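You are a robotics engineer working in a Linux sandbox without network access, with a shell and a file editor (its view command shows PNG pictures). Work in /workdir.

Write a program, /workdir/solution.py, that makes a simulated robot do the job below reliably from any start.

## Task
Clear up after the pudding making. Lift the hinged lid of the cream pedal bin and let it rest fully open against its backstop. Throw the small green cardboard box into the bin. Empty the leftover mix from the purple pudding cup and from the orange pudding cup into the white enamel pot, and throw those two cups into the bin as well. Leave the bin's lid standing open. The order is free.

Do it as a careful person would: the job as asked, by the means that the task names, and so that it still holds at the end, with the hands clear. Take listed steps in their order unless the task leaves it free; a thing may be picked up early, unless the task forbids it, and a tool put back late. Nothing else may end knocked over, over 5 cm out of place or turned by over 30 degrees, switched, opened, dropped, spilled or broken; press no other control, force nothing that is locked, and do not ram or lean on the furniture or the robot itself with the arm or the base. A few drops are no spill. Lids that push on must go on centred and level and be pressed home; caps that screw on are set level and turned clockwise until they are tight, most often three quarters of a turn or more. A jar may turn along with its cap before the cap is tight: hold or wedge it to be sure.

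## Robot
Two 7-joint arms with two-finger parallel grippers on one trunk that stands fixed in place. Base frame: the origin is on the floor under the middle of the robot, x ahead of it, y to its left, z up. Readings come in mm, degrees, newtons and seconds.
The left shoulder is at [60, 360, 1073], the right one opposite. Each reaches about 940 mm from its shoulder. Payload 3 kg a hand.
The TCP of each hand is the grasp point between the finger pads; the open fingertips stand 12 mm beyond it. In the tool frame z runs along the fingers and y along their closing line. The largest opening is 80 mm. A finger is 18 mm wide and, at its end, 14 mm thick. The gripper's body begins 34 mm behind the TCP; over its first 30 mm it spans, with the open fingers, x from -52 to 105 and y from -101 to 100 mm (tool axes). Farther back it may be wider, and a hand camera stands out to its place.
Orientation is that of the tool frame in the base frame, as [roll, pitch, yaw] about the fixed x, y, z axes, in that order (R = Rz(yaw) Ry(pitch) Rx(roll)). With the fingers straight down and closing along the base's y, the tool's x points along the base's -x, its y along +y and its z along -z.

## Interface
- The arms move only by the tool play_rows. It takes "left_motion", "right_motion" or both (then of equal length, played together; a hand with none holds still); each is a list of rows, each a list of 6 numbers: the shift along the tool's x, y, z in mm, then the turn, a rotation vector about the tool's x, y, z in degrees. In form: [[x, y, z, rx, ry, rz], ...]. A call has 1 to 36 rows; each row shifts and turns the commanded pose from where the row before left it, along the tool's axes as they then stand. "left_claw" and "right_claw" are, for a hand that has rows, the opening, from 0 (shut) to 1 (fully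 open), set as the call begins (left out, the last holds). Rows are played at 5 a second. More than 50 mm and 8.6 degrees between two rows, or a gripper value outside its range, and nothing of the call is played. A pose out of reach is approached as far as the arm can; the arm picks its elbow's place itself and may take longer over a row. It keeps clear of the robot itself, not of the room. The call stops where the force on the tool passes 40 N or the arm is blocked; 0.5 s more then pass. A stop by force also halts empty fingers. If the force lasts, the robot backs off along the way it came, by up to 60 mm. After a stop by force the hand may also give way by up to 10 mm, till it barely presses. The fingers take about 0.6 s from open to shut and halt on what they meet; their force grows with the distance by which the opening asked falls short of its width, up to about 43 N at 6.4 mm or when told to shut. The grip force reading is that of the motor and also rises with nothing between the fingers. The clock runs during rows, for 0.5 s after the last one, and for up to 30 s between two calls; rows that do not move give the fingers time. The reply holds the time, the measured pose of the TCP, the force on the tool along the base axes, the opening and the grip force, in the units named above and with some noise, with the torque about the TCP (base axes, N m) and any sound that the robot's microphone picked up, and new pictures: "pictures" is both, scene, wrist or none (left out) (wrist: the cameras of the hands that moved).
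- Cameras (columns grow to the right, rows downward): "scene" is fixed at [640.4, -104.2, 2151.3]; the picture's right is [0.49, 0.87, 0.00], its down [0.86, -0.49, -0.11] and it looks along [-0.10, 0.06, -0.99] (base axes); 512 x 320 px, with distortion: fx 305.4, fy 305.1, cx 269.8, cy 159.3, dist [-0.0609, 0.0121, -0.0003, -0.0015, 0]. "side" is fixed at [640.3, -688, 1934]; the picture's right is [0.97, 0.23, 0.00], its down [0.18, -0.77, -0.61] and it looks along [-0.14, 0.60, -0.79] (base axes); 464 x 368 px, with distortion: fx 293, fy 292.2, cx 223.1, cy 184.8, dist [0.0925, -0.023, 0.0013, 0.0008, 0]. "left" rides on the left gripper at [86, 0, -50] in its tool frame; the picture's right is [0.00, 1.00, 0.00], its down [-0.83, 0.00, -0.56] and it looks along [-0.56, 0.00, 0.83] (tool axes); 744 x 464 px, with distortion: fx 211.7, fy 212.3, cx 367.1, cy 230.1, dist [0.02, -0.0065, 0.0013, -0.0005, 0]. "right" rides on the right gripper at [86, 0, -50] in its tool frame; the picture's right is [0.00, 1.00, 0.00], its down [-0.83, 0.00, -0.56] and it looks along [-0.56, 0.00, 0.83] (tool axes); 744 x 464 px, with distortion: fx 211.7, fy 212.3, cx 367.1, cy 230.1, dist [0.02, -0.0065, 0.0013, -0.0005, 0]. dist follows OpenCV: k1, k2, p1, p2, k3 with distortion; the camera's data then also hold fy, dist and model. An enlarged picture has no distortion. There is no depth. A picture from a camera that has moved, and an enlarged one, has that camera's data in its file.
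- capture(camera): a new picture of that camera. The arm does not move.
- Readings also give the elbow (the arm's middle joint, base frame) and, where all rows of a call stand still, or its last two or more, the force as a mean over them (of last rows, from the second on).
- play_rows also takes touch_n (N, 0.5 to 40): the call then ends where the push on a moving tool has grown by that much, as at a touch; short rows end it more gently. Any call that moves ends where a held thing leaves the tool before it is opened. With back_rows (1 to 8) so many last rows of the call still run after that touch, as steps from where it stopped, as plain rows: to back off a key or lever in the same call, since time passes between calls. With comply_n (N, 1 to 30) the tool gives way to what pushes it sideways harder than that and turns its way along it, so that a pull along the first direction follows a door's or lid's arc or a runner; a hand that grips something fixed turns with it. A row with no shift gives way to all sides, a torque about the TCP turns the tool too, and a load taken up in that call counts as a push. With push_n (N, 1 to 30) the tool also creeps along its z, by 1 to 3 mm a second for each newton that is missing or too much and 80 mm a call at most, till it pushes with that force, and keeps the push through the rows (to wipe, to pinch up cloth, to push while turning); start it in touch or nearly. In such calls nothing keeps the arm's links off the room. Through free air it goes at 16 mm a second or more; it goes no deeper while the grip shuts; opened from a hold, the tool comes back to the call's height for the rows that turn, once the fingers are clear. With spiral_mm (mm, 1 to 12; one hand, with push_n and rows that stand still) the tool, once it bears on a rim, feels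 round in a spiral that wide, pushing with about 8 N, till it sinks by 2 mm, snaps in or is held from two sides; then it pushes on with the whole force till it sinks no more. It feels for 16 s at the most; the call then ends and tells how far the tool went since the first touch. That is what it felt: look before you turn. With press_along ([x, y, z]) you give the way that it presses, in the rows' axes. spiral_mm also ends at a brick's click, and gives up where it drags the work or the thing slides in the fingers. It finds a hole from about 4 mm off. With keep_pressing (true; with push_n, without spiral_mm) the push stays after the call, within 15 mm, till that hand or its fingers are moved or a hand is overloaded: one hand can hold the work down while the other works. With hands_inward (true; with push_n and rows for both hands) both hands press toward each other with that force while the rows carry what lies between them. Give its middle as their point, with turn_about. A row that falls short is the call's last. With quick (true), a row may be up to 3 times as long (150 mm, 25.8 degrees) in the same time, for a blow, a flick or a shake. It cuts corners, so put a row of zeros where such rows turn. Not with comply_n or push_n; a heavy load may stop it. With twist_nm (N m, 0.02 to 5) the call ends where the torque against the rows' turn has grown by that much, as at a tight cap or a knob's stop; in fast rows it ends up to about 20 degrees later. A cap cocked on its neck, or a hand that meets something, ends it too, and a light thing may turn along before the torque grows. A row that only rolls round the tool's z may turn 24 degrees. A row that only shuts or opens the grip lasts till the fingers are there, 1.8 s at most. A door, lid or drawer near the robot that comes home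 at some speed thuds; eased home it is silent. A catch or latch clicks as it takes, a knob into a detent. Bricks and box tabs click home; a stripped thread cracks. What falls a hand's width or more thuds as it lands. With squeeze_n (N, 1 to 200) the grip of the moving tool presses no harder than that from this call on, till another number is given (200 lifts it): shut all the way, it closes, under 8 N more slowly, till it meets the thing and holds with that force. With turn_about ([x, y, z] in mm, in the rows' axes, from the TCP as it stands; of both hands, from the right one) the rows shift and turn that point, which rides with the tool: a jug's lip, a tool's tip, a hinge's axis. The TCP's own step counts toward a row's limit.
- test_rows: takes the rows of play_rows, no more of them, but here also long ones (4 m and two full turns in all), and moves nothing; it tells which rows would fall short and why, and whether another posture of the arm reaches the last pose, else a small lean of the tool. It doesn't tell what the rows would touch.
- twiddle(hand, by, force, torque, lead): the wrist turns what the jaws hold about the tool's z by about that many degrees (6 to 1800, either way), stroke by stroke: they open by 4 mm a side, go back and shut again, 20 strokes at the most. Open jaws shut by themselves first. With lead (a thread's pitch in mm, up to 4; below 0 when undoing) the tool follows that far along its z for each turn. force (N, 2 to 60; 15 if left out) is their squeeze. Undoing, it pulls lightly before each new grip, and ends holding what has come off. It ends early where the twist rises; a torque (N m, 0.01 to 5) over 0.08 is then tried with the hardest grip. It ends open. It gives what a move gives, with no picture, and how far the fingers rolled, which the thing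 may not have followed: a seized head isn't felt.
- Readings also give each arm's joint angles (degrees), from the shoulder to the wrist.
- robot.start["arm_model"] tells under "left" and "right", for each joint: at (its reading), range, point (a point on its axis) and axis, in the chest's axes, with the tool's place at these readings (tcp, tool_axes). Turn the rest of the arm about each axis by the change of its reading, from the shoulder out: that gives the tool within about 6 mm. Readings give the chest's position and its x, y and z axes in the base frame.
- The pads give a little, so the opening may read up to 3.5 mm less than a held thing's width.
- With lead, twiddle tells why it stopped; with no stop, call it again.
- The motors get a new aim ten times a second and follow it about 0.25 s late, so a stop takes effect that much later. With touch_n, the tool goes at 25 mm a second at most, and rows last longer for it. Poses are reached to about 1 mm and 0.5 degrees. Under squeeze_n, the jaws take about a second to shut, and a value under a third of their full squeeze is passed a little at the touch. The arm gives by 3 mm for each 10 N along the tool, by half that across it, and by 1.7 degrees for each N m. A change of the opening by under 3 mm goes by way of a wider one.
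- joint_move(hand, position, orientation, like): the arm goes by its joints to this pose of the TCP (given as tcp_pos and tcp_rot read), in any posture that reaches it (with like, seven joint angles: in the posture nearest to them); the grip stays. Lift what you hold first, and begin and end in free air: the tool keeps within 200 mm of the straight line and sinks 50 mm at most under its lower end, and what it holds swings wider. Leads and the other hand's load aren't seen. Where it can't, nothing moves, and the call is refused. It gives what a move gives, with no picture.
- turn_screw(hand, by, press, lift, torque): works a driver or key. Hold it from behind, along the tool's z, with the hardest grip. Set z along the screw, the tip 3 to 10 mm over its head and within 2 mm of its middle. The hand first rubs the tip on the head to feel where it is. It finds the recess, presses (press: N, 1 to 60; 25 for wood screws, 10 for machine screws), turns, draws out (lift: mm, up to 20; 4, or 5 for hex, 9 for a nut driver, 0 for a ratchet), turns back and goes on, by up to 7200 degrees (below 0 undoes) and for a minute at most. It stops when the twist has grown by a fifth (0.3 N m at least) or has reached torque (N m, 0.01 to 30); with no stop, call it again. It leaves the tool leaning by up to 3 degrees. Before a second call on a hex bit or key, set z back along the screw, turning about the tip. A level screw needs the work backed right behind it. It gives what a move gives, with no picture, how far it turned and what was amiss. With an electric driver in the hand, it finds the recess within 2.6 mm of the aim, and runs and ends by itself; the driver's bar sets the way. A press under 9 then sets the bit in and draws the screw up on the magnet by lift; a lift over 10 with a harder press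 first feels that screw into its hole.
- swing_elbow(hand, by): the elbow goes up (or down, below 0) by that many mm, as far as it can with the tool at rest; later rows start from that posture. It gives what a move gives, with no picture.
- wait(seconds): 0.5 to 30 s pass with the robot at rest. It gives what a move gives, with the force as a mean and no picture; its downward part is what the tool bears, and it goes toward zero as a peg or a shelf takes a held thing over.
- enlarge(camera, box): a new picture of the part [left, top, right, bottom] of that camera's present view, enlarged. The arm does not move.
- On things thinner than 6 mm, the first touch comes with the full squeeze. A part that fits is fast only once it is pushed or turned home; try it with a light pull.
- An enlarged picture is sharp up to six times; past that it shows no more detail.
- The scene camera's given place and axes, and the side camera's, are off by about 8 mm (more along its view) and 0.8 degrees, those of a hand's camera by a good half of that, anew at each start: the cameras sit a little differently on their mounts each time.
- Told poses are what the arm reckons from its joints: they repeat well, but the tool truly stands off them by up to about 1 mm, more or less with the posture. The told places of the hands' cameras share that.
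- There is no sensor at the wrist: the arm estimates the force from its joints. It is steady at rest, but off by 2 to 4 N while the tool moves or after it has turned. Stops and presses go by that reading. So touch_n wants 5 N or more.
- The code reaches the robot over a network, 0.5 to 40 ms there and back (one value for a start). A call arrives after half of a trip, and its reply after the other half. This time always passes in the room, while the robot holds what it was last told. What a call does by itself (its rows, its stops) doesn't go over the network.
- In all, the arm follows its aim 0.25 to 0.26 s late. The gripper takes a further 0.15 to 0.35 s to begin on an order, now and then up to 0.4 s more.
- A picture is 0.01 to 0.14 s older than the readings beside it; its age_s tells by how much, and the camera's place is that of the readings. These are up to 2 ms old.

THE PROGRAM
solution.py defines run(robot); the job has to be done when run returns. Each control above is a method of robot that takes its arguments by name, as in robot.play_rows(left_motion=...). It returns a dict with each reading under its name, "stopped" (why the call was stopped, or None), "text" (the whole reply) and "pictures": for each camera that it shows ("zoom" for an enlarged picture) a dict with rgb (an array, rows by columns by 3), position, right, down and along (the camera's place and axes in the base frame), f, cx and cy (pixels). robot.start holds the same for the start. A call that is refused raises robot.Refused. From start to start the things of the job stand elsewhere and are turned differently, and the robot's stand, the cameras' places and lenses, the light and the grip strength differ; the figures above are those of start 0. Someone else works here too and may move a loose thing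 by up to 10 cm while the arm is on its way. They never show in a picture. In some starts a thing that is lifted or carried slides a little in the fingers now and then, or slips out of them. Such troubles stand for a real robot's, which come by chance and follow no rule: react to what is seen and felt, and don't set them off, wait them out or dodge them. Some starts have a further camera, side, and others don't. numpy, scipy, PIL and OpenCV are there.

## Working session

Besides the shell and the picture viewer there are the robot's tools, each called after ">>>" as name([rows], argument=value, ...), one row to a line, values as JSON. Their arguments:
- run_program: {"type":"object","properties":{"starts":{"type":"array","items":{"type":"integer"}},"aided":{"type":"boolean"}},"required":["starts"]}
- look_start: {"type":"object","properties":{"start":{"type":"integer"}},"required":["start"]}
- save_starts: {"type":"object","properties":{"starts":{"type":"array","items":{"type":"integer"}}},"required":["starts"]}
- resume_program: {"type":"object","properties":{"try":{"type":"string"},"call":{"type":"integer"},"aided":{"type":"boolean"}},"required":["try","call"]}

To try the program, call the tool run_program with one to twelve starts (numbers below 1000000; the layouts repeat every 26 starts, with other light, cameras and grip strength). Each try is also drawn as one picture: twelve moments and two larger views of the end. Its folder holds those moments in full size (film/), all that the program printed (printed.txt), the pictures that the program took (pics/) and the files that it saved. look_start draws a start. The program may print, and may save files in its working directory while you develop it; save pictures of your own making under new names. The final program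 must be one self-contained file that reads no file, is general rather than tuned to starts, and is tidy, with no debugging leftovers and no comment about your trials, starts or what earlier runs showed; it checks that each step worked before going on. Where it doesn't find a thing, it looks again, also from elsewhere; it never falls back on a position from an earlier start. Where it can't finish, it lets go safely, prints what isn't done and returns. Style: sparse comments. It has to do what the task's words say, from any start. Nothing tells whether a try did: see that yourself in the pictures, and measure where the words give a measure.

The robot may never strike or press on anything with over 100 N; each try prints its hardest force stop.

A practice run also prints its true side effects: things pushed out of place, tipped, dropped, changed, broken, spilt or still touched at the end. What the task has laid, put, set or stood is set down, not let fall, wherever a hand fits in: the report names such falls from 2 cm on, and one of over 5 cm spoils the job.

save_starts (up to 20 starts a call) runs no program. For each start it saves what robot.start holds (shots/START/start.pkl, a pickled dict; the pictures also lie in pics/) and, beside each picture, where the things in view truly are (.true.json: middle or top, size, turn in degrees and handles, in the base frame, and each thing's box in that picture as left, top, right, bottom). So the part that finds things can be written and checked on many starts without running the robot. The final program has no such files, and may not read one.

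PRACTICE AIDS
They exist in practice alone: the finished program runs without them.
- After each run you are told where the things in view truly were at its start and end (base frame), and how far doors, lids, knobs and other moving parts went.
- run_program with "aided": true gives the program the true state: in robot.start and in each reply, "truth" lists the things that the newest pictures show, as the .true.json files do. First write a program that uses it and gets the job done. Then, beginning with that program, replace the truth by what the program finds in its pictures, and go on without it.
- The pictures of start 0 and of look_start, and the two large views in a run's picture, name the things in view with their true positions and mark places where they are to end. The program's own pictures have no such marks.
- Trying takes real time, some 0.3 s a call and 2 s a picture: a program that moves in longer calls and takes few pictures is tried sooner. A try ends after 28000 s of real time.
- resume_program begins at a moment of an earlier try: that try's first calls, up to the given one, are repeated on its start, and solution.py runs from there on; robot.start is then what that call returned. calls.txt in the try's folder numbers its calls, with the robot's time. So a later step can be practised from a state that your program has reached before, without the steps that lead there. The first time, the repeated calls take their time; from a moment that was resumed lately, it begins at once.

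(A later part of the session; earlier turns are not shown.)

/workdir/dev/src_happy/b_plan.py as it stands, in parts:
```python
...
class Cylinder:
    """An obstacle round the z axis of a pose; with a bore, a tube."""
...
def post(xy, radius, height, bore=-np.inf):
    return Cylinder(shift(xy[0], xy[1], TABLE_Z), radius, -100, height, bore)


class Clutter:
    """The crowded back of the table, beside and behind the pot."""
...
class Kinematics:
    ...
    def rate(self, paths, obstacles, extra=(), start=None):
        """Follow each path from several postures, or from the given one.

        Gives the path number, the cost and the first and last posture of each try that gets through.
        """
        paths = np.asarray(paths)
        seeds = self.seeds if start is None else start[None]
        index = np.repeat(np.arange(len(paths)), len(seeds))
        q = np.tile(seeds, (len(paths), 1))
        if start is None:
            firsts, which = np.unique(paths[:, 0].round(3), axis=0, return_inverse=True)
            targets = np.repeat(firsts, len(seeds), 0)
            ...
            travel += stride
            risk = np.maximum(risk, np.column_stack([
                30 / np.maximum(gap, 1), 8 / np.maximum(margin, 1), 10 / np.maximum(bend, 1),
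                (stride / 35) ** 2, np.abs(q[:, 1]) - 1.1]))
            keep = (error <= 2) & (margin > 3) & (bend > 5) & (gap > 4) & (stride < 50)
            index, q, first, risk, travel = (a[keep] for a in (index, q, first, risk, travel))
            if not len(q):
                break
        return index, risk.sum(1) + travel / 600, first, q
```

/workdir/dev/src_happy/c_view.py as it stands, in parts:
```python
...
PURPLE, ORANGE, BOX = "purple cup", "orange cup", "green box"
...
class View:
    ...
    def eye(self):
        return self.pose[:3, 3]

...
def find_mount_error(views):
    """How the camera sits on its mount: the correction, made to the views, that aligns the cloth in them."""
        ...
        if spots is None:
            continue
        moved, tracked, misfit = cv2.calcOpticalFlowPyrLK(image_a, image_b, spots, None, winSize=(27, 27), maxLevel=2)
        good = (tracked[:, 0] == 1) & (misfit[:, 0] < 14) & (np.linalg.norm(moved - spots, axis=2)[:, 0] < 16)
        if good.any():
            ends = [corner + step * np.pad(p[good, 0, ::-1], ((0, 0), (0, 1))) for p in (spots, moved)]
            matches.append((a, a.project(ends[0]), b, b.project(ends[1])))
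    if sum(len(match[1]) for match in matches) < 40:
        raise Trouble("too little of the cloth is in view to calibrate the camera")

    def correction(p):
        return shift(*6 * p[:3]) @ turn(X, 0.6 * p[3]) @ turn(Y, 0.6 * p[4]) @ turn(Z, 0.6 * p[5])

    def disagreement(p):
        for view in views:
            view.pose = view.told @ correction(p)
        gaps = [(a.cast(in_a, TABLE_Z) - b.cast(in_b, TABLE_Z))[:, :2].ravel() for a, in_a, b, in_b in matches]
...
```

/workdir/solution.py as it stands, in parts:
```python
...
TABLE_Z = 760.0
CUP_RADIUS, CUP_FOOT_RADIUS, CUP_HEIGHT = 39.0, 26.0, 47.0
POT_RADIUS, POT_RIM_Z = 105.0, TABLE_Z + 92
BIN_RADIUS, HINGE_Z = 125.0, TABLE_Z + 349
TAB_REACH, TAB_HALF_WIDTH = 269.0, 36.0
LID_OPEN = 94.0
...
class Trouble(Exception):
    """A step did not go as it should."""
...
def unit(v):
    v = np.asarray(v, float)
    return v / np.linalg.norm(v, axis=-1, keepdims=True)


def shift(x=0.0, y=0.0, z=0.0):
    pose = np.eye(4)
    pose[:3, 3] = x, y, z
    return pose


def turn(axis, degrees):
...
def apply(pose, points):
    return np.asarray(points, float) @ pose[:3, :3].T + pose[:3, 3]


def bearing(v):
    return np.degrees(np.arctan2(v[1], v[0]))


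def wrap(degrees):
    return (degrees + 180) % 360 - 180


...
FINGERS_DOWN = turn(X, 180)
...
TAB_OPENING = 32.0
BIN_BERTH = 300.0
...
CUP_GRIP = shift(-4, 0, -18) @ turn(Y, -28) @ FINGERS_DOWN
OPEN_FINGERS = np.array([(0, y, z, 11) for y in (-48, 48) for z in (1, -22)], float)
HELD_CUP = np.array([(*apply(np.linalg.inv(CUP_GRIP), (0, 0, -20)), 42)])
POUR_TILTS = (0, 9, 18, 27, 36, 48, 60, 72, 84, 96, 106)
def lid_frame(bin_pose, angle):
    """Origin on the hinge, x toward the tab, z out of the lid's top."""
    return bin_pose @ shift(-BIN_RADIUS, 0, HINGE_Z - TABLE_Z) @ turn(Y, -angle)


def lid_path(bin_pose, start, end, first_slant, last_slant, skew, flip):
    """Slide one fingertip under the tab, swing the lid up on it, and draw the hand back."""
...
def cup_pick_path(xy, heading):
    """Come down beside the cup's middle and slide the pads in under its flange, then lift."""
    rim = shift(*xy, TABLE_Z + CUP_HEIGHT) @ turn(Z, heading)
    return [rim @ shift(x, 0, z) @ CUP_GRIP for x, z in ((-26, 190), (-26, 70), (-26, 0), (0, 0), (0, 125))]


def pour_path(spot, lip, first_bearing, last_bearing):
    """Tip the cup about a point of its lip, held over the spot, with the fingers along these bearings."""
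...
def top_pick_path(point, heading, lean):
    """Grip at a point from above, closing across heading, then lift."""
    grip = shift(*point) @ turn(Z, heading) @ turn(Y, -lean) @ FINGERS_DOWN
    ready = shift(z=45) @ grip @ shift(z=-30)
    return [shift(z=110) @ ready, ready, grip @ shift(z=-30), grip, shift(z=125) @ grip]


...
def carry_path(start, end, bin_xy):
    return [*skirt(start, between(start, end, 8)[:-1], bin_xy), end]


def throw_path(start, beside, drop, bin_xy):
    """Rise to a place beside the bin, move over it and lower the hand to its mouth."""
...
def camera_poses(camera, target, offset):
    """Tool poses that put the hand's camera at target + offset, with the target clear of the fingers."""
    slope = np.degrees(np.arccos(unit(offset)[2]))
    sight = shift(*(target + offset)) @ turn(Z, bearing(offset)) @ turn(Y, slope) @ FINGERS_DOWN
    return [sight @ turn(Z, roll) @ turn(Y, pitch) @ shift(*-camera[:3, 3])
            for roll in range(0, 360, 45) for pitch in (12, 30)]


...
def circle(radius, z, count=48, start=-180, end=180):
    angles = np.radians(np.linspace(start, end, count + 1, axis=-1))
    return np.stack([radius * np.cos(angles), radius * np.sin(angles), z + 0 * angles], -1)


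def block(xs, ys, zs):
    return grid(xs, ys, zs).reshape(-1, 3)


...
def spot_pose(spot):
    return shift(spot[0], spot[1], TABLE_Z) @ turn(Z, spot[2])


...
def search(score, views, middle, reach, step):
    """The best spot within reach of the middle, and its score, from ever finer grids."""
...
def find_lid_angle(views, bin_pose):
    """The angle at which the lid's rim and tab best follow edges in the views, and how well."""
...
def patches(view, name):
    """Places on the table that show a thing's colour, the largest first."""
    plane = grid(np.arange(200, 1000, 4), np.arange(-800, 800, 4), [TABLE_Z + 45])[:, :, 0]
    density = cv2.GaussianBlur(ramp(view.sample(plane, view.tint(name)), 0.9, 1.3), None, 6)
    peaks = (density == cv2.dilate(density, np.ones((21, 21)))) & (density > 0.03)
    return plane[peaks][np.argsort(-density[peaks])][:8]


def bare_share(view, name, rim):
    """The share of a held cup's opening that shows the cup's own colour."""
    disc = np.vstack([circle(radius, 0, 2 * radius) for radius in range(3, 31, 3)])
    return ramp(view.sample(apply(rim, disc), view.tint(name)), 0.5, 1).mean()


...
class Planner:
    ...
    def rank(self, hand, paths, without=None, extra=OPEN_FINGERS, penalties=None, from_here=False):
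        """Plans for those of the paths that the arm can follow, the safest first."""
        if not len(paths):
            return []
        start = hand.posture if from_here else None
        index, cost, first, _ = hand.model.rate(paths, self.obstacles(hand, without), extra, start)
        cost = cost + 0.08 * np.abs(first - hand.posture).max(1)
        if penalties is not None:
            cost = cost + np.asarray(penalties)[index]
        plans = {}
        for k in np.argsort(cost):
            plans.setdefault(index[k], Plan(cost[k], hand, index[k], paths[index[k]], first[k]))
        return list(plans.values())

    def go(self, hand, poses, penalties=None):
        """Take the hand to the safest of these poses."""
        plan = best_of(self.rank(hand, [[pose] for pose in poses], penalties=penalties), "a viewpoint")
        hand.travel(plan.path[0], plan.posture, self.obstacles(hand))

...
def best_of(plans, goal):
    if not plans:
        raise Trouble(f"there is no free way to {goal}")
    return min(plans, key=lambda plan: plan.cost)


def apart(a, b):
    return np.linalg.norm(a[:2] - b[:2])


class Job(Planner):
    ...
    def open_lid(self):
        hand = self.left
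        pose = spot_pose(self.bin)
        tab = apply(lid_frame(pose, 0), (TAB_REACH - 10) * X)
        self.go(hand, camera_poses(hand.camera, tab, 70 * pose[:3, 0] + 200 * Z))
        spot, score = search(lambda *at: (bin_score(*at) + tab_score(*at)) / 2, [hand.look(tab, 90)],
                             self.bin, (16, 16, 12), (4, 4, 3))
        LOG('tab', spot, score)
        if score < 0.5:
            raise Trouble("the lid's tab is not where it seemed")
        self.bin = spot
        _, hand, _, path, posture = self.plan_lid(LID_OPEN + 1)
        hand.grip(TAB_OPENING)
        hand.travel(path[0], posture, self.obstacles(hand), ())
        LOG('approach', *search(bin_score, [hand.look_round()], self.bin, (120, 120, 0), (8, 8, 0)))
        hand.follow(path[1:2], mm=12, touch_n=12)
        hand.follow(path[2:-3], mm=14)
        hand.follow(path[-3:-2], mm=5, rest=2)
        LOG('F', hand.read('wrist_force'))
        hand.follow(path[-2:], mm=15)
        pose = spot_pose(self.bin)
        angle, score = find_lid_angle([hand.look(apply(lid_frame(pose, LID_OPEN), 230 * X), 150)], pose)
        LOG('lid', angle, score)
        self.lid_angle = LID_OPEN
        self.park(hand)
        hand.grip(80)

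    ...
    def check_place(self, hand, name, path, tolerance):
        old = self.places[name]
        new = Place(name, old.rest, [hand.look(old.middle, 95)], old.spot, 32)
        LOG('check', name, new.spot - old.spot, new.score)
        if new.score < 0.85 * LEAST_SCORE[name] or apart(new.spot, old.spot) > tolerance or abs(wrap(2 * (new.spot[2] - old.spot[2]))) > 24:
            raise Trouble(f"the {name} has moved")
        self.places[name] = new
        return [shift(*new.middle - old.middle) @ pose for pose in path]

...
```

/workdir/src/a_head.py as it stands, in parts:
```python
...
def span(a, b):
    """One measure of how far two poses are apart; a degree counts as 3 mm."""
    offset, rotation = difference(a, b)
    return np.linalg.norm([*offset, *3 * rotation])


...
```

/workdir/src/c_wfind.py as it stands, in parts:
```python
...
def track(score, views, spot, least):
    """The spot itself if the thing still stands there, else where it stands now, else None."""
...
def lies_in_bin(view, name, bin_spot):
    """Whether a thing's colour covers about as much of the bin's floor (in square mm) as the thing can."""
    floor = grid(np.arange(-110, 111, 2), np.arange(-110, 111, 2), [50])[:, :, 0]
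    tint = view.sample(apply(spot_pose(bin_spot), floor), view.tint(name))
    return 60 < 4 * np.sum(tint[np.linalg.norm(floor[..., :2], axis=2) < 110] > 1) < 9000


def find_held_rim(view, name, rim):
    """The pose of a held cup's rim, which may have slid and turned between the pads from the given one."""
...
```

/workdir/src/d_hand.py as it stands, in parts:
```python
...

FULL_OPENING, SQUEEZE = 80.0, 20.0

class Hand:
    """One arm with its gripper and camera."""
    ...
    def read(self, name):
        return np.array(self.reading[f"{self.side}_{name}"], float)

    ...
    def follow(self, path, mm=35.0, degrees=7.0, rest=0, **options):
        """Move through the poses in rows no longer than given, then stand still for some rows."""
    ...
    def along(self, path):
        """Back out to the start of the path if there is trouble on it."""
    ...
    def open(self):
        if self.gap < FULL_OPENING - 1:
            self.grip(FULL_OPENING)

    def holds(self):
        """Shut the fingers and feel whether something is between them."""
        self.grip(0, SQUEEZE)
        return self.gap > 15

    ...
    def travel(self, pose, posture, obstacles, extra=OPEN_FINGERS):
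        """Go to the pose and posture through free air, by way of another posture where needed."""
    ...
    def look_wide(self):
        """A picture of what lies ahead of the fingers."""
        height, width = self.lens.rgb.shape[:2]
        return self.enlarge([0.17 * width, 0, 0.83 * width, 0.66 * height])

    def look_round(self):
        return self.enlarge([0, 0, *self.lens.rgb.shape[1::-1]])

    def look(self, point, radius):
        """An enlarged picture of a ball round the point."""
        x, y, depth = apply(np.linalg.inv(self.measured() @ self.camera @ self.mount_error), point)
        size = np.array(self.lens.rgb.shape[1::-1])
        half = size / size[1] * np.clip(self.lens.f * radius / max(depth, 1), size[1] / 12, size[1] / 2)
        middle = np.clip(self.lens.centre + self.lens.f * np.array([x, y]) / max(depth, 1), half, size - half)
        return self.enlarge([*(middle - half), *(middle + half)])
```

View /tmp/a.png

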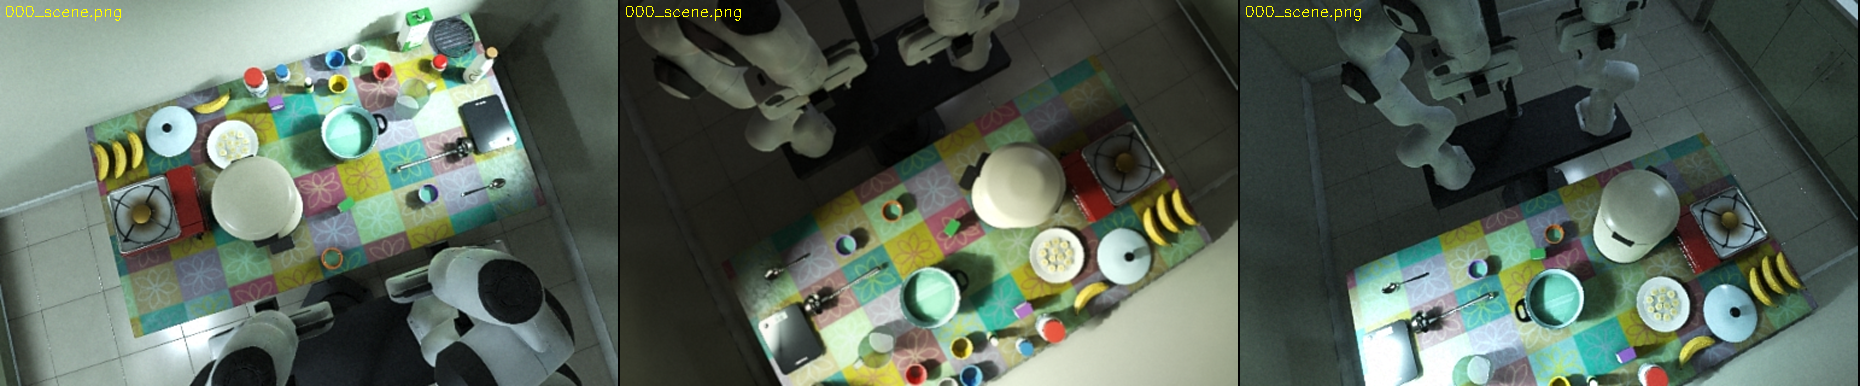

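```bash
cd /workdir; cat > src/e_place.py <<'E'


# A way for a loose thing to rest on the table: its corners, how far its yaw has to be searched,
# and the height and the headings for a grip from above.
Rest = namedtuple("Rest", "shape turning grip_height headings")


def toppled(shape, pose, *others):
    points = apply(pose, shape - shape[:, 2].max() / 2 * Z)
    return Rest(points - points[:, 2].min() * Z, *others)


CUP_SHAPE = np.vstack([circle(CUP_RADIUS, CUP_HEIGHT - 3, 32), circle(CUP_FOOT_RADIUS, 0, 16)])
BOX_SHAPE, FLAP_EDGE = block((-28, 28), (-15, 15), (0, 74)), block((-28, 28), [-20], [74])
UPRIGHT_CUP = Rest(CUP_SHAPE, 0, None, None)
UPRIGHT_BOX = Rest(np.vstack([BOX_SHAPE, FLAP_EDGE]), 180, 64, (0, 90, 180, 270))
CUP_RESTS = (UPRIGHT_CUP, toppled(CUP_SHAPE, turn(Y, 75), 180, 29, (0, 180)),
             toppled(CUP_SHAPE, turn(Y, 180), 0, 30, range(0, 360, 30)))
BOX_RESTS = (UPRIGHT_BOX, toppled(BOX_SHAPE, turn(Y, 90), 90, 40, (0, 180)),
             toppled(BOX_SHAPE, turn(X, 90), 90, 20, (90, 270)))
RESTS = {PURPLE: CUP_RESTS, ORANGE: CUP_RESTS, BOX: BOX_RESTS}
LEAST_SCORE = {PURPLE: 0.6, ORANGE: 0.6, BOX: 0.5}


class Place:
    """Where, within reach of a spot, and in which of these rests a loose thing best fits the views."""

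    def __init__(self, name, rests, views, near, reach):
        fits = [(*search(partial(thing_score, name, rest.shape), views, near, (reach, reach, rest.turning),
                         (8, 8, 24)), rest) for rest in rests]
        self.spot, self.score, self.rest = max(fits, key=lambda fit: fit[1])
        self.radius = np.linalg.norm(self.rest.shape[:, :2], axis=1).max()
        self.height = self.rest.shape[:, 2].max() + 2
        self.middle = np.array([*self.spot[:2], TABLE_Z + self.height / 2])
E
cat > src/f_job.py <<'E'


# The job

# Places (x, y for the right arm, z, yaw) from which a hand looks over the table.
VIEWPOINTS = ((420, -260, 1330, 0), (400, -330, 1200, 50), (400, -200, 1200, -40))

Plan = namedtuple("Plan", "cost path posture")


def best_of(plans, goal):
    if not plans:
        raise Trouble(f"there is no free way to {goal}")
    return plans[0]


class Planner:
    """What is known of the table, and ways for the working hand between the things on it."""

    def __init__(self, robot):
        self.left, self.right = Hand(robot, "left"), Hand(robot, "right")
        self.hand = self.left
        self.bin, self.lid_angle, self.pot, self.clutter = None, 0.0, None, None
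        self.places = {}

    def obstacles(self, without=None):
        other = self.left if self.hand is self.right else self.right
        found = [post((-150, 0), 50, 1500), Cylinder(other.aim, 140, -300, 12)]
        if self.bin is not None:
            found.append(post(self.bin, BIN_RADIUS + 2, HINGE_Z - TABLE_Z, BIN_RADIUS - 12))
            found.append(post(apply(spot_pose(self.bin), 130 * X), 50, 45))
            for angle in {self.lid_angle, LID_OPEN} if without != "lid" else ():
                lid = lid_frame(spot_pose(self.bin), angle)
                found.append(Cylinder(lid @ shift(BIN_RADIUS), BIN_RADIUS + 3, -3, 29))
                found.append(Cylinder(lid @ shift(TAB_REACH - 35), 46, -3, 8))
        if self.pot is not None:
            height = POT_RIM_Z - TABLE_Z
            found += [post(self.pot, POT_RADIUS + 3, height, POT_RADIUS - 7), self.clutter,
                      post(apply(spot_pose(self.pot), (POT_RADIUS + 5) * X), 45, height - 12)]
        return found + [post(place.spot, place.radius, place.height)
                        for name, place in self.places.items() if name != without]

    def rank(self, paths, penalties=0, without=None, extra=OPEN_FINGERS, from_here=False):
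        """Plans for those of the paths that the arm can follow, the safest first."""
        if not paths:
            return []
        now = self.hand.posture
        index, cost, first = self.hand.model.rate(paths, self.obstacles(without), extra, now if from_here else None)
        cost = cost + 0.08 * np.abs(first - now).max(1) + np.broadcast_to(penalties, len(paths))[index]
        plans = {}
        for k in np.argsort(cost):
            plans.setdefault(index[k], Plan(cost[k], paths[index[k]], first[k]))
        return list(plans.values())

    def begin(self, plan, extra=OPEN_FINGERS):
        self.hand.travel(plan.path[0], plan.posture, self.obstacles(), extra)

    def go(self, poses, penalties=0):
        """Take the empty hand to the safest of these poses."""
        self.hand.open()
        self.begin(best_of(self.rank([[pose] for pose in poses], penalties), "a viewpoint"))
        self.hand.follow([], rest=1)

    def park(self):
        self.go([shift(290, -560 * self.hand.mirror, 1350) @ turn(Z, 180) @ FINGERS_DOWN])

    def use(self, hand):
        if hand is not self.hand:
            self.park()
            self.hand = hand

    def lid_swings(self):
        styles = list(product((0, 15), (-35, -50, -65), (0, -25, 25), (90, -90)))
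        paths = [lid_path(spot_pose(self.bin), self.lid_angle, LID_OPEN + 1, *style) for style in styles]
        return self.rank(paths, [abs(skew) / 80 - slant / 100 for _, slant, skew, _ in styles], "lid", ())

    def pours(self, grip, without=None):
        out = unit(self.pot[:2] - self.hand.model.shoulder[:2])
        styles = list(product((0, 22), (-42, 25, 42), (-40, 0, 30), (-45, -20, 20, 45, 70)))
        paths = [pour_path(grip, self.pot[:2] - nearer * out, lip, bearing(out) + first, bearing(out) + last)
                 for nearer, lip, first, last in styles]
        return self.rank(paths, [nearer / 50 + abs(lip) / 150 for nearer, lip, _, _ in styles], without)

    def pours_from_here(self, grip):
        pours = self.pours(grip)
        paths = [[*carry_path(self.hand.aim, pour.path[0], self.bin[:2]), *pour.path[1:]] for pour in pours]
        return self.rank(paths, [pour.cost / 2 for pour in pours], from_here=True)

    def picks(self, name, full, failed):
        """Plans for picking a thing up, unlike the failed grips; for a full cup, those that lead on to a pour."""
        place = self.places[name]
        if place.rest is UPRIGHT_CUP:
            paths = [cup_pick_path(place.spot[:2], heading) for heading in range(0, 360, 15)]
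        else:
            point = (*place.spot[:2], TABLE_Z + place.rest.grip_height)
            paths = [top_pick_path(point, place.spot[2] + heading, lean)
                     for heading in place.rest.headings for lean in (0, -15, 15, 30, -30, 45)]
        penalties = [np.arccos(-path[3][2, 2]) / 2 + 2 * sum(span(path[3], grip) < 100 for grip in failed)
                     for path in paths]
        picks = self.rank(paths, penalties, name)
        if not full or not picks:
            return picks
        pairs = list(product(picks[:12], self.pours(CUP_GRIP, name)[:6]))
        paths = [[*pick.path, *carry_path(pick.path[-1], pour.path[0], self.bin[:2]), *pour.path[1:]]
                 for pick, pour in pairs]
        return self.rank(paths, [(pick.cost + pour.cost) / 2 for pick, pour in pairs], name)

    def throws(self):
        hand, middle = self.hand, self.bin[:2]
        front = unit(spot_pose(self.bin)[:2, 0] + 1.5 * unit(hand.model.shoulder[:2] - middle))
        sides = unit([hand.aim[:2, 3] - middle, (-1, -0.7 * hand.mirror), (-1, -0.2 * hand.mirror)])
        styles = list(product(middle + BIN_BERTH * sides, (15, 45), (-15, 20, 55), (25, 45), range(0, 360, 45)))
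        paths = [throw_path(hand.aim, beside, shift(*middle + nearer * front, HINGE_Z + 25)
                            @ turn(Z, heading * hand.mirror) @ turn(Y, -lean) @ FINGERS_DOWN @ turn(Z, roll), middle)
                 for beside, nearer, heading, lean, roll in styles]
        penalties = [nearer / 80 + lean / 100 + abs(path[-1][2, 1])
                     for (_, nearer, _, lean, _), path in zip(styles, paths)]
        return self.rank(paths, penalties, extra=HELD_CUP, from_here=True)


class Scout(Planner):
    """Moves the hands' cameras about to find things. A finder takes views and tells whether it succeeded."""

    def look_from(self, viewpoint):
        x, y, z, yaw = viewpoint
        mirror = self.hand.mirror
        self.go([shift(x - out, mirror * (y - out), z) @ turn(Z, 180 + mirror * yaw) @ FINGERS_DOWN
                 for out in (0, 50, 100)], (0, 0.3, 0.6))
        return self.hand.look_wide()

    def seek(self, finders, hands):
        """Try the named finders from one viewpoint after another; gives the names of what stays unseen."""
        for hand, viewpoint in product(hands, VIEWPOINTS):
            if finders:
                self.use(hand)
                with suppress(Trouble):
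                    views = [self.look_from(viewpoint)]
                    finders = {name: find for name, find in finders.items() if not find(views)}
        return list(finders)

    def views_round(self, target, radius, away, above):
        """Views of a ball from two sides, as far as the arm gets there."""
        views = []
        for side in (40, -40, 0, 90, -90):
            heading = turn(Z, bearing(self.hand.model.shoulder - target) + side)
            with suppress(Trouble):
                self.go(camera_poses(self.hand.camera, target, apply(heading, (away, 0, above))))
                views.append(self.hand.look(target, radius))
            if len(views) == 2:
                break
        if not views:
            raise Trouble("there is no free way to a viewpoint")
        return views

    def find_bin(self, views):
        spot, score = search(bin_score, views, (620, 100, 0), (260, 400, 0), (12, 12, 0))
        if score > 0.37:
            self.bin, _ = search(tab_score, views, spot, (0, 0, 180), (6, 0, 3))
        return score > 0.37

    def find_bin_again(self, views):
        spot = track(bin_score, views, self.bin, 0.35)
        if spot is not None:
            self.bin = spot
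        return spot is not None

    def find_pot(self, views):
        spot, score = search(pot_score, views, (700, -200, 0), (330, 400, 0), (10, 10, 0))
        if score > 0.4:
            self.pot, _ = search(handle_score, views, spot, (0, 0, 180), (1, 0, 5))
            self.clutter = self.clutter or Clutter(spot[:2])
        return score > 0.4

    def find_thing(self, name, disturbed, views):
        """Look closely at the likeliest patches; from two sides, if the thing may have toppled."""
        rests = RESTS[name] if disturbed else RESTS[name][:1]
        guesses = [Place(name, rests, views, (x, y, 0), 32) for x, y, _ in patches(views[0], name)]
        for guess in sorted(guesses, key=lambda place: -place.score)[:2]:
            if guess.score < LEAST_SCORE[name] / 2:
                break
            with suppress(Trouble):
                close = self.views_round(guess.middle, 90, 130, 260) if disturbed else [self.hand.look(guess.middle, 90)]
                place = Place(name, rests, close, guess.spot, 24)
                if place.score > LEAST_SCORE[name]:
                    self.places[name] = place
                    return True
        return False

    def find_tab(self):
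        """Fix the shut bin's spot from close above its tab."""
        pose = spot_pose(self.bin)
        tab = apply(lid_frame(pose, 0), (TAB_REACH - 10) * X)
        self.go(camera_poses(self.hand.camera, tab, 70 * pose[:3, 0] + 200 * Z))
        spot, score = search(shut_bin_score, [self.hand.look(tab, 90)], self.bin, (16, 16, 12), (4, 4, 3))
        if score < 0.5:
            self.seek({"bin": self.find_bin}, (self.left, self.right))
            raise Trouble("the lid's tab is not where it seemed")
        self.bin = spot

    def find_lid(self, views):
        angle, score = find_lid_angle(views, spot_pose(self.bin))
        if score > 0.3:
            self.lid_angle = LID_OPEN if angle > LID_OPEN - 1.7 else angle
        return score > 0.3

    def examine_lid(self):
        views = self.views_round(np.array([*self.bin[:2], HINGE_Z + 90]), 270, 270, 220)
        self.find_bin_again(views)
        if not self.find_lid(views):
            raise Trouble("the lid is not to be seen")

    def confirm(self, name, spot, score, least):
        """Check from where the hand is that the bin or the pot still stands at its spot, and update the spot."""
        now = track(score, [self.hand.look_round()], spot, least)
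        if now is None:
            raise Trouble(f"the {name} is not where it was")
        if now is not spot:
            spot[:] = now
            raise Trouble(f"the {name} has moved")

    def confirm_place(self, name, path):
        """Check that the thing still lies at its place, and shift the path by the little that it is off."""
        old = self.places[name]
        new = Place(name, [old.rest], [self.hand.look(old.middle, 95)], old.spot, 32)
        turned = abs(wrap(2 * (new.spot[2] - old.spot[2]))) / 2
        if new.score < 0.85 * LEAST_SCORE[name] or apart(new.spot, old.spot) > 10 or turned > 12:
            raise Trouble(f"the {name} is not where it was")
        self.places[name] = new
        path[:] = shift(*new.middle - old.middle) @ path

    def seen_in_bin(self, name):
        return lies_in_bin(self.hand.look((*self.bin[:2], TABLE_Z + 40), 130), name, self.bin)
E
cat > src/g_act.py <<'E'


def persist(step, tries, worthwhile=lambda: True):
    """Repeat a step till it goes through; tells whether it did."""
    for _ in range(tries):
        try:
            step()
            return True
        except Trouble as trouble:
            print(f"Trouble: {trouble}")
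            if not worthwhile():
                break
    return False


class Job(Scout):
    def __init__(self, robot):
        super().__init__(robot)
        self.to_empty, self.to_throw = [PURPLE, ORANGE], [BOX, PURPLE, ORANGE]
        self.disturbed, self.pours_made = set(), Counter()
        self.grips_tried = {name: [] for name in self.to_throw}

    def look_over(self):
        """Calibrate both cameras, and find the bin and the pot."""
        overviews = []
        for hand in (self.left, self.right):
            self.use(hand)
            views = [hand.look_wide(), *(self.look_from(viewpoint) for viewpoint in VIEWPOINTS[::-1])]
            hand.mount_error = find_mount_error(views)
            overviews += [views[0], views[-1]]
        for name, find, views in (("bin", self.find_bin, overviews), ("pot", self.find_pot, overviews[2:])):
            if not find(views) and self.seek({name: find}, (self.right, self.left)):
                raise Trouble(f"the {name} is not to be seen")

    def open_lid(self):
        self.use(self.left)
        if self.lid_angle < 8:
            self.lid_angle = 0.0
            self.find_tab()
        plans = self.lid_swings()
        if not plans:
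            self.use(self.right)
            plans = self.lid_swings()
        hand, path = self.hand, best_of(plans, "the lid").path
        hand.grip(TAB_OPENING)
        self.begin(plans[0], ())
        if self.lid_angle == 0:
            self.confirm("bin", self.bin, shut_bin_score, 0.38)
        with hand.along(path[:-2]):
            hand.follow(path[1:2], mm=12, touch_n=12)
            hand.follow(path[2:-3], mm=14)
            hand.follow(path[-3:-2], mm=5, rest=2)
        hand.follow(path[-2:], mm=15)
        self.find_lid([hand.look(apply(lid_frame(spot_pose(self.bin), LID_OPEN), 230 * X), 150)])
        if self.lid_angle < LID_OPEN:
            self.examine_lid()
        if self.lid_angle < LID_OPEN:
            raise Trouble(f"the lid stands at {self.lid_angle:.0f} degrees")

    def survey(self):
        """Find the bin, the pot and all that is still to be thrown."""
        self.places = {}
        finders = {"bin": self.find_bin_again, "pot": self.find_pot}
        for name in sorted(self.to_throw, key=lambda name: name in self.disturbed):
            finders[name] = partial(self.find_thing, name, name in self.disturbed)
        unseen = self.seek(finders, (self.right, self.left))
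        for name in unseen:
            if name in self.disturbed:
                self.go(camera_poses(self.hand.camera, np.array([*self.bin[:2], TABLE_Z + 40]), 480 * Z))
                if self.seen_in_bin(name):
                    self.to_throw.remove(name)
        self.disturbed.update(name for name in unseen if name in self.to_throw)

    def is_full(self, name):
        return name in self.to_empty and self.places[name].rest is UPRIGHT_CUP

    def choose(self):
        """The next thing, with its plan: the easiest of those that have failed least often."""
        for hand in (self.right, self.left):
            self.use(hand)
            plans = {name: plan for name in self.places
                     for plan in self.picks(name, self.is_full(name), self.grips_tried[name])[:1]}
            if plans:
                name = min(plans, key=lambda name: (len(self.grips_tried[name]), plans[name].cost))
                return name, plans[name]
        raise Trouble("what is left is out of sight or out of reach")

    def grasp(self, name, path):
        hand = self.hand
        with hand.along(path[:4]):
            self.confirm_place(name, path)
            hand.follow(path[1:2])
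            self.confirm_place(name, path)
            self.grips_tried[name].append(path[3])
            hand.follow(path[1:3], mm=12, touch_n=10)
            self.confirm_place(name, path)
            hand.follow(path[3:4], mm=8, touch_n=10)
            if not hand.holds():
                hand.open()
                raise Trouble(f"the fingers missed the {name}")
        del self.places[name]

    def check_hold(self, name):
        if self.hand.gap < LEAST_GAP:
            raise Trouble(f"the {name} has slipped out of the fingers")

    def lift(self, pose, name):
        self.hand.follow([pose], mm=18)
        self.check_hold(name)

    def inspect_cup(self, name):
        """The grip on the held cup, allowing for a marked turn in the fingers, and how bare its inside is."""
        self.check_hold(name)
        meant = self.hand.aim @ np.linalg.inv(CUP_GRIP)
        view = self.hand.look(meant[:3, 3], 60)
        rim = find_held_rim(view, name, meant)
        grip = np.linalg.solve(rim, self.hand.aim) if span(meant, rim) > 36 else CUP_GRIP
        return grip, bare_share(view, name, rim)

    def empty(self, name):
        grip, before = self.inspect_cup(name)
        hand, path = self.hand, best_of(self.pours_from_here(grip), "the pot").path
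        carry, pour = path[:1 - len(POUR_TILTS)], path[-len(POUR_TILTS):]
        with hand.along([hand.aim, *path]):
            hand.follow(carry, mm=22, degrees=5)
            self.check_hold(name)
            self.confirm("pot", self.pot, pot_score, 0.28)
            hand.follow(pour[1:5], mm=15, degrees=5)
            hand.follow(pour[5:], degrees=2.2, rest=35)
            self.pours_made[name] += 1
            hand.follow(pour[-2::-1])
        grip, after = self.inspect_cup(name)
        tipped_enough = (pour[-1] @ np.linalg.inv(grip))[2, 2] < 0
        if not tipped_enough or (after < before + 0.08 and self.pours_made[name] < 2):
            raise Trouble(f"some mix may be left in the {name}")
        self.to_empty.remove(name)

    def throw(self, name):
        hand, path = self.hand, best_of(self.throws(), "the bin").path
        with hand.along(path):
            hand.follow(path[1:-1], mm=30)
            self.confirm("bin", self.bin, mouth_score, 0.38)
            hand.follow(path[-1:], mm=20)
            self.check_hold(name)
            thuds = hand.thuds
            hand.open()
            if hand.thuds == thuds and not self.seen_in_bin(name):
                raise Trouble(f"the {name} {'sticks in the fingers' if hand.holds() else 'was not seen to land'}")
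        self.to_throw.remove(name)
        hand.follow(path[-2:-7:-1])

    def let_go(self, pick):
        """Set down what the hand still holds, if possible where it was picked up, and raise the open hand."""
        hand = self.hand
        if hand.holds():
            with suppress(Trouble):
                hand.follow(carry_path(hand.aim, pick[4], self.bin[:2]), mm=22, degrees=5)
            with suppress(Trouble):
                hand.follow([shift(z=pick[3][2, 3] - 3 - hand.aim[2, 3]) @ hand.aim], mm=10, touch_n=10)
            hand.open()
            hand.follow(hand.aim @ np.linalg.solve(pick[3], pick[2::-1]), mm=15)
        hand.follow([shift(z=max(TABLE_Z + 200 - hand.aim[2, 3], 0)) @ hand.aim])
        hand.open()

    def clear_one(self):
        self.survey()
        if not self.to_throw:
            return
        name, plan = self.choose()
        pick = np.array(plan.path[:5])
        steps = [partial(self.lift, pick[4]), *[self.empty] * self.is_full(name), self.throw]
        self.begin(plan)
        self.disturbed.add(name)
        self.grasp(name, pick)
        if not all(persist(partial(step, name), 4, self.hand.holds) for step in steps):
            self.let_go(pick)

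    def do(self):
        self.look_over()
        persist(self.open_lid, 4)
        for _ in range(10):
            if self.to_throw and self.lid_angle > 80:
                persist(self.clear_one, 1)
        self.examine_lid()
        if self.lid_angle < LID_OPEN:
            persist(self.open_lid, 2)

    def left_undone(self):
        return (["open the lid fully"] * (self.lid_angle < LID_OPEN)
                + [f"empty the {name} into the pot" for name in self.to_empty]
                + [f"throw the {name} into the bin" for name in self.to_throw])
E
cat > src/z_run.py <<'E'


def run(robot):
    job = Job(robot)
    persist(job.do, 1)
    persist(job.park, 2)
    undone = job.left_undone()
    print("Not done: " + "; ".join(undone) if undone else "All done.")
E
python - <<'E'
def sub(f,a,b):
    s=open(f).read(); assert s.count(a)==1,(f,a,s.count(a)); open(f,'w').write(s.replace(a,b))
sub('src/d_hand.py','FULL_OPENING, SQUEEZE = 80.0, 20.0','FULL_OPENING, LEAST_GAP, SQUEEZE = 80.0, 15.0, 20.0')
sub('src/d_hand.py','self.gap > 15','self.gap > LEAST_GAP')
sub('src/b_plan.py','first, q\n','first\n')
sub('src/b_plan.py','the first and last posture','the first posture')
sub('src/c_view.py','''        raise Trouble("too little of the cloth is in view to calibrate the camera")''','''        return np.eye(4)''')
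sub('src/f_job.py','LID_OPEN if angle > LID_OPEN - 1.7 else angle','LID_OPEN if angle > LID_OPEN - 1.7 else float(angle)')
E
cat > dev/spy.py <<'E'


import pickle, sys, traceback, resource
np.set_printoptions(precision=1, suppress=True, linewidth=200)
CLOCK = [0]
def LOG(*a): print(f'{CLOCK[0]:.0f}', *[f'{x:.2f}' if isinstance(x, (float, np.floating)) else x for x in a])
def caller(k=2):
    fr = sys._getframe(k); tags = []; thing = ''
    while fr and fr.f_code.co_name not in ('do', 'run'):
        tags.append(fr.f_code.co_name); n = fr.f_locals.get('name'); thing = thing or (n if isinstance(n, str) and n in RESTS else ''); fr = fr.f_back
    return '/'.join(t for t in tags[::-1] if t not in ('enlarge', '<genexpr>', 'persist', '<lambda>', 'order', 'play', 'clear_one', 'spied', 'seek')), thing
def spy_on(owner, name, show):
    old = owner[name] if isinstance(owner, dict) else getattr(owner, name)
    def spied(*a, **k):
        r = old(*a, **k); show(r, *a); return r
    owner.__setitem__(name, spied) if isinstance(owner, dict) else setattr(owner, name, spied)
def _search(r, score, views, middle, reach, step):
    if not isinstance(score, partial): LOG(' ', caller(3)[0].split('/', 1)[-1], score.__name__, reach[0], *r)
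spy_on(globals(), 'search', _search)
spy_on(globals(), 'find_lid_angle', lambda r, *a: LOG('lid', *r))
spy_on(globals(), 'bare_share', lambda r, *a: LOG('bare', r))
spy_on(globals(), 'lies_in_bin', lambda r, *a: LOG('inbin', r))
spy_on(Hand, 'holds', lambda r, h: LOG('gap', h.gap))
spy_on(Job, 'check_hold', lambda r, j, n: LOG('hold', j.hand.gap))
spy_on(Job, 'choose', lambda r, j: LOG('choose', j.hand.side, r[0], r[1].cost))
spy_on(Place, '__init__', lambda r, p, name, rests, views, near, reach: p.score > 0.25 and LOG(' place', name, caller(3)[0].split('/')[-1], reach, len(views), 'rest', [p.rest is k for k in RESTS[name]].index(True), p.spot, p.score))
class Spy:
    def __init__(s, robot):
        s._r = robot; s.start = robot.start; s.Refused = robot.Refused; s.T = {t['name']: t for t in robot.start.get('truth', [])}; s.log = []; s.n = 0
    def __getattr__(s, name):
        def call(**k):
            s.n += 1
            r = getattr(s._r, name)(**k)
            tag, thing = caller()
            if r.get('pictures'):
                s.T.update({t['name']: t for t in r.get('truth', [])})
                for c, p in r['pictures'].items():
                    s.log.append(dict(tag=tag, thing=thing, n=s.n, cam=k.get('camera', c), pic={**p, 'rgb': None}, truth=dict(s.T)))
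            CLOCK[0] = r.get('clock', CLOCK[0])
            ex = [l for l in r['text'].split('\n') if not l.startswith(('left_', 'right_', 'chest', 'clock', 'every row')) and 'joints allow' not in l and 'times; it' not in l and 'mean' not in l]
            if ex or r['stopped']: print('  !', CLOCK[0], s.n, tag, name, r['stopped'], ex)
            return r
        return call
_run, JOBS = run, []
spy_on(Job, '__init__', lambda r, j, robot: JOBS.append(j))
def run(robot):
    R = Spy(robot)
    try: _run(R)
    except Exception: print(traceback.format_exc())
    finally: pickle.dump((R.log, {'left': JOBS[0].left.mount_error, 'right': JOBS[0].right.mount_error}), open('log2.pkl', 'wb'))
    print('MB', resource.getrusage(0).ru_maxrss // 1000, '\n' * 3000)
E
cat > dev/mk.sh <<'E'
#!/bin/bash
cd /workdir; cat src/*.py "$@" > solution.py; python -c "import ast;ast.parse(open('solution.py').read())"
E
chmod +x dev/mk.sh; dev/mk.sh dev/spy.py; python -m pyflakes solution.py 2>&1 | head; wc -l solution.py
```

```text
python3.13: No module named pyflakes
1275 solution.py
```

>>> run_program(starts=[43,48,50,777777])

```text
start 43: the program ran to its end; ended at 252 s after 133 calls; force stops 0; side effects: none; picture: runs/014_start43/film.png
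truly, at the start (base frame, mm): pedal bin lid middle [629.0, 100.0, 1123.0], turned to -0.0 degrees (shut 0.0, open 94.0); empty agar box middle [552.0, -177.0, 797.0], turned -72.0 degrees; pedal bin middle [630.0, 100.0, 932.0], turned -90.0 degrees; purple pudding cup middle [495.0, -494.0, 783.0], turned -114.0 degrees; enamel pot middle [807.0, -297.0, 806.0], turned 87.0 degrees; orange pudding cup middle [376.0, -65.0, 783.0], turned -29.0 degrees
truly, at the end (base frame, mm): pedal bin lid middle [778.0, 100.0, 1234.0], turned to 94.0 degrees (shut 0.0, open 94.0); empty agar box middle [572.0, 49.0, 799.0], turned 35.0 degrees; pedal bin middle [630.0, 100.0, 932.0], turned -90.0 degrees; purple pudding cup middle [699.0, 112.0, 815.0], turned -3.0 degrees; enamel pot middle [807.0, -297.0, 806.0], turned 87.0 degrees; orange pudding cup middle [648.0, 52.0, 815.0], turned 51.0 degrees
truly, parts that move: pedal bin lid turns from 0 (shut) to 94 (open) degrees: -0 at the start, -0 to 94 on the way, 94 at the end; pedal turns from 0 (shut) to 6 (open) degrees: -0 at the start, -0 to -0 on the way, -0 at the end; gas knob turns from 0 (shut) to 170 (open) degrees: 0 at the start, 0 to 0 on the way, 0 at the end; agar box flap turns from 0 (shut) to 150 (open) degrees: -0 at the start, -0 to 28.1 on the way, 27.5 at the end; cartridge cover turns from 0 (shut) to 120 (open) degrees: -0 at the start, -0 to -0 on the way, -0 at the end; agar box flap turns from 0 (shut) to 150 (open) degrees: -0 at the start, -0 to -0 on the way, -0 at the end; agar box flap turns from 0 (shut) to 150 (open) degrees: 28.1 at the start, 28.1 to 28.1 on the way, 28.1 at the end; agar box flap turns from 0 (shut) to 150 (open) degrees: 27.5 at the start, 27.5 to 27.5 on the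 way, 27.5 at the end

start 48: the program ran to its end; ended at 273 s after 146 calls; force stops 0; side effects: none; picture: runs/014_start48/film.png
truly, at the start (base frame, mm): pedal bin lid middle [623.0, 234.0, 1123.0], turned to -0.0 degrees (shut 0.0, open 94.0); empty agar box middle [556.0, -26.0, 797.0], turned 16.0 degrees; pedal bin middle [623.0, 235.0, 932.0], turned -12.0 degrees; purple pudding cup middle [512.0, -326.0, 783.0], turned -107.0 degrees; enamel pot middle [768.0, -118.0, 806.0], turned 35.0 degrees; orange pudding cup middle [377.0, 51.0, 783.0], turned 110.0 degrees
truly, at the end (base frame, mm): pedal bin lid middle [655.0, 380.0, 1234.0], turned to 94.0 degrees (shut 0.0, open 94.0); empty agar box middle [596.0, 210.0, 799.0], turned 139.0 degrees; pedal bin middle [623.0, 235.0, 932.0], turned -12.0 degrees; purple pudding cup middle [682.0, 254.0, 815.0], turned -44.0 degrees; enamel pot middle [768.0, -118.0, 806.0], turned 35.0 degrees; orange pudding cup middle [631.0, 294.0, 815.0], turned -16.0 degrees
truly, parts that move: pedal bin lid turns from 0 (shut) to 94 (open) degrees: -0 at the start, -0 to 94 on the way, 94 at the end; agar box flap turns from 0 (shut) to 150 (open) degrees: -0 at the start, -0 to 0.6 on the way, -0 at the end; pedal turns from 0 (shut) to 6 (open) degrees: -0 at the start, -0 to -0 on the way, -0 at the end; cartridge cover turns from 0 (shut) to 120 (open) degrees: -0 at the start, -0 to -0 on the way, -0 at the end; gas knob turns from 0 (shut) to 170 (open) degrees: 0 at the start, 0 to 0 on the way, 0 at the end; cartridge lock slides from 0 (shut) to 10 (open) mm: 0 at the start, 0 to 0 on the way, 0 at the end; agar box flap turns from 0 (shut) to 150 (open) degrees: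 -0 at the start, -0 to -0 on the way, -0 at the end; agar box flap turns from 0 (shut) to 150 (open) degrees: 0.6 at the start, 0.6 to 0.6 on the way, 0.6 at the end

start 50: the program ran to its end; ended at 242 s after 133 calls; force stops 0; side effects: none; picture: runs/014_start50/film.png
truly, at the start (base frame, mm): pedal bin lid middle [629.0, 200.0, 1123.0], turned to -0.0 degrees (shut 0.0, open 94.0); empty agar box middle [555.0, 16.0, 797.0], turned -89.0 degrees; pedal bin middle [630.0, 200.0, 932.0], turned -90.0 degrees; purple pudding cup middle [374.0, -321.0, 783.0], turned -47.0 degrees; enamel pot middle [770.0, -116.0, 806.0], turned -117.0 degrees; orange pudding cup middle [393.0, -31.0, 783.0], turned 169.0 degrees
truly, at the end (base frame, mm): pedal bin lid middle [779.0, 199.0, 1234.0], turned to 94.0 degrees (shut 0.0, open 94.0); empty agar box middle [570.0, 144.0, 821.0], turned 38.0 degrees; pedal bin middle [631.0, 202.0, 932.0], turned -91.0 degrees; purple pudding cup middle [629.0, 209.0, 826.0], turned 119.0 degrees; enamel pot middle [770.0, -116.0, 806.0], turned -117.0 degrees; orange pudding cup middle [629.0, 209.0, 807.0], turned -120.0 degrees
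truly, parts that move: pedal bin lid turns from 0 (shut) to 94 (open) degrees: -0 at the start, -0 to 94 on the way, 94 at the end; pedal turns from 0 (shut) to 6 (open) degrees: -0 at the start, -0 to -0 on the way, -0 at the end; agar box flap turns from 0 (shut) to 150 (open) degrees: -0 at the start, -0 to 0.6 on the way, 0 at the end; gas knob turns from 0 (shut) to 170 (open) degrees: 0 at the start, 0 to 0 on the way, 0 at the end; cartridge cover turns from 0 (shut) to 120 (open) degrees: -0 at the start, -0 to -0 on the way, -0 at the end; agar box flap turns from 0 (shut) to 150 (open) degrees: 0.6 at the start, 0.6 to 0.6 on the way, 0.6 at the end; agar box flap turns from 0 (shut) to 150 (open) degrees: -0 at the start, -0 to -0 on the way, -0 at the end; agar box flap turns from 0 (shut) to 150 (open) degrees: -0 at the start, -0 to -0 on the way, -0 at the end

start 777777: the program ran to its end; ended at 242 s after 133 calls; force stops 0; side effects: none; picture: runs/014_start777777/film.png
truly, at the start (base frame, mm): pedal bin lid middle [607.0, 208.0, 1123.0], turned to -0.0 degrees (shut 0.0, open 94.0); empty agar box middle [557.0, -145.0, 797.0], turned 74.0 degrees; pedal bin middle [608.0, 207.0, 932.0], turned -143.0 degrees; purple pudding cup middle [520.0, -382.0, 783.0], turned -82.0 degrees; enamel pot middle [737.0, -172.0, 806.0], turned 86.0 degrees; orange pudding cup middle [505.0, -55.0, 783.0], turned 9.0 degrees
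truly, at the end (base frame, mm): pedal bin lid middle [698.0, 89.0, 1234.0], turned to 94.0 degrees (shut 0.0, open 94.0); empty agar box middle [623.0, 222.0, 802.0], turned 105.0 degrees; pedal bin middle [608.0, 207.0, 932.0], turned -143.0 degrees; purple pudding cup middle [614.0, 153.0, 807.0], turned 35.0 degrees; enamel pot middle [737.0, -172.0, 806.0], turned 86.0 degrees; orange pudding cup middle [566.0, 272.0, 807.0], turned 103.0 degrees
truly, parts that move: pedal bin lid turns from 0 (shut) to 94 (open) degrees: -0 at the start, -0 to 94 on the way, 94 at the end; pedal turns from 0 (shut) to 6 (open) degrees: -0 at the start, -0 to -0 on the way, -0 at the end; agar box flap turns from 0 (shut) to 150 (open) degrees: -0 at the start, -0 to 0.1 on the way, 0.1 at the end; gas knob turns from 0 (shut) to 170 (open) degrees: 0 at the start, 0 to 0 on the way, 0 at the end; cartridge cover turns from 0 (shut) to 120 (open) degrees: -0 at the start, -0 to -0 on the way, -0 at the end; cartridge lock slides from 0 (shut) to 10 (open) mm: 0 at the start, 0 to 0 on the way, 0 at the end; agar box flap turns from 0 (shut) to 150 (open) degrees: -0 at the start, -0 to -0 on the way, -0 at the end; agar box flap turns from 0 (shut) to 150 (open) degrees: 0 at the start, 0 to 0 on the way, 0 at the end
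```

```bash
cd /workdir; for d in runs/014_*; do echo == $d; grep . $d/printed.txt | grep -E "Trouble|Trace|done|MB|lid [0-9]|bare|choose" | tr '\n' ';' | cut -c1-900; echo; done; grep . runs/014_start48/printed.txt | grep -B14 -A16 Trouble | cut -c1-150
```

```text
== runs/014_start43
54 lid 94.00 0.62;65 choose right green box 1.07;107 choose right purple cup 4.86;124 bare 0.53;159 bare 0.95;178 choose right orange cup 4.95;195 bare 0.51;226 bare 0.95;246 lid 93.75 0.38;All done.;MB 206 ;

== runs/014_start48
55 lid 93.50 0.51;65 choose right green box 1.07;104 choose right orange cup 5.00;122 bare 0.49;154 bare 0.76;177 choose right purple cup 4.76;194 bare 0.45;226 bare 0.85;246 lid 91.25 0.38;266 lid 93.75 0.51;All done.;MB 208 ;

== runs/014_start50
50 lid 94.00 0.50;60 choose right green box 1.56;101 choose right orange cup 4.78;118 bare 0.56;148 bare 0.86;169 choose right purple cup 5.63;184 bare 0.55;217 bare 0.94;237 lid 94.00 0.60;All done.;MB 205 ;

== runs/014_start777777
51 lid 94.00 0.62;63 choose right green box 1.77;96 choose right orange cup 5.02;115 bare 0.55;144 bare 0.95;165 choose right purple cup 5.01;181 bare 0.53;213 bare 0.75;235 lid 94.00 0.48;All done.;MB 205 ;
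```

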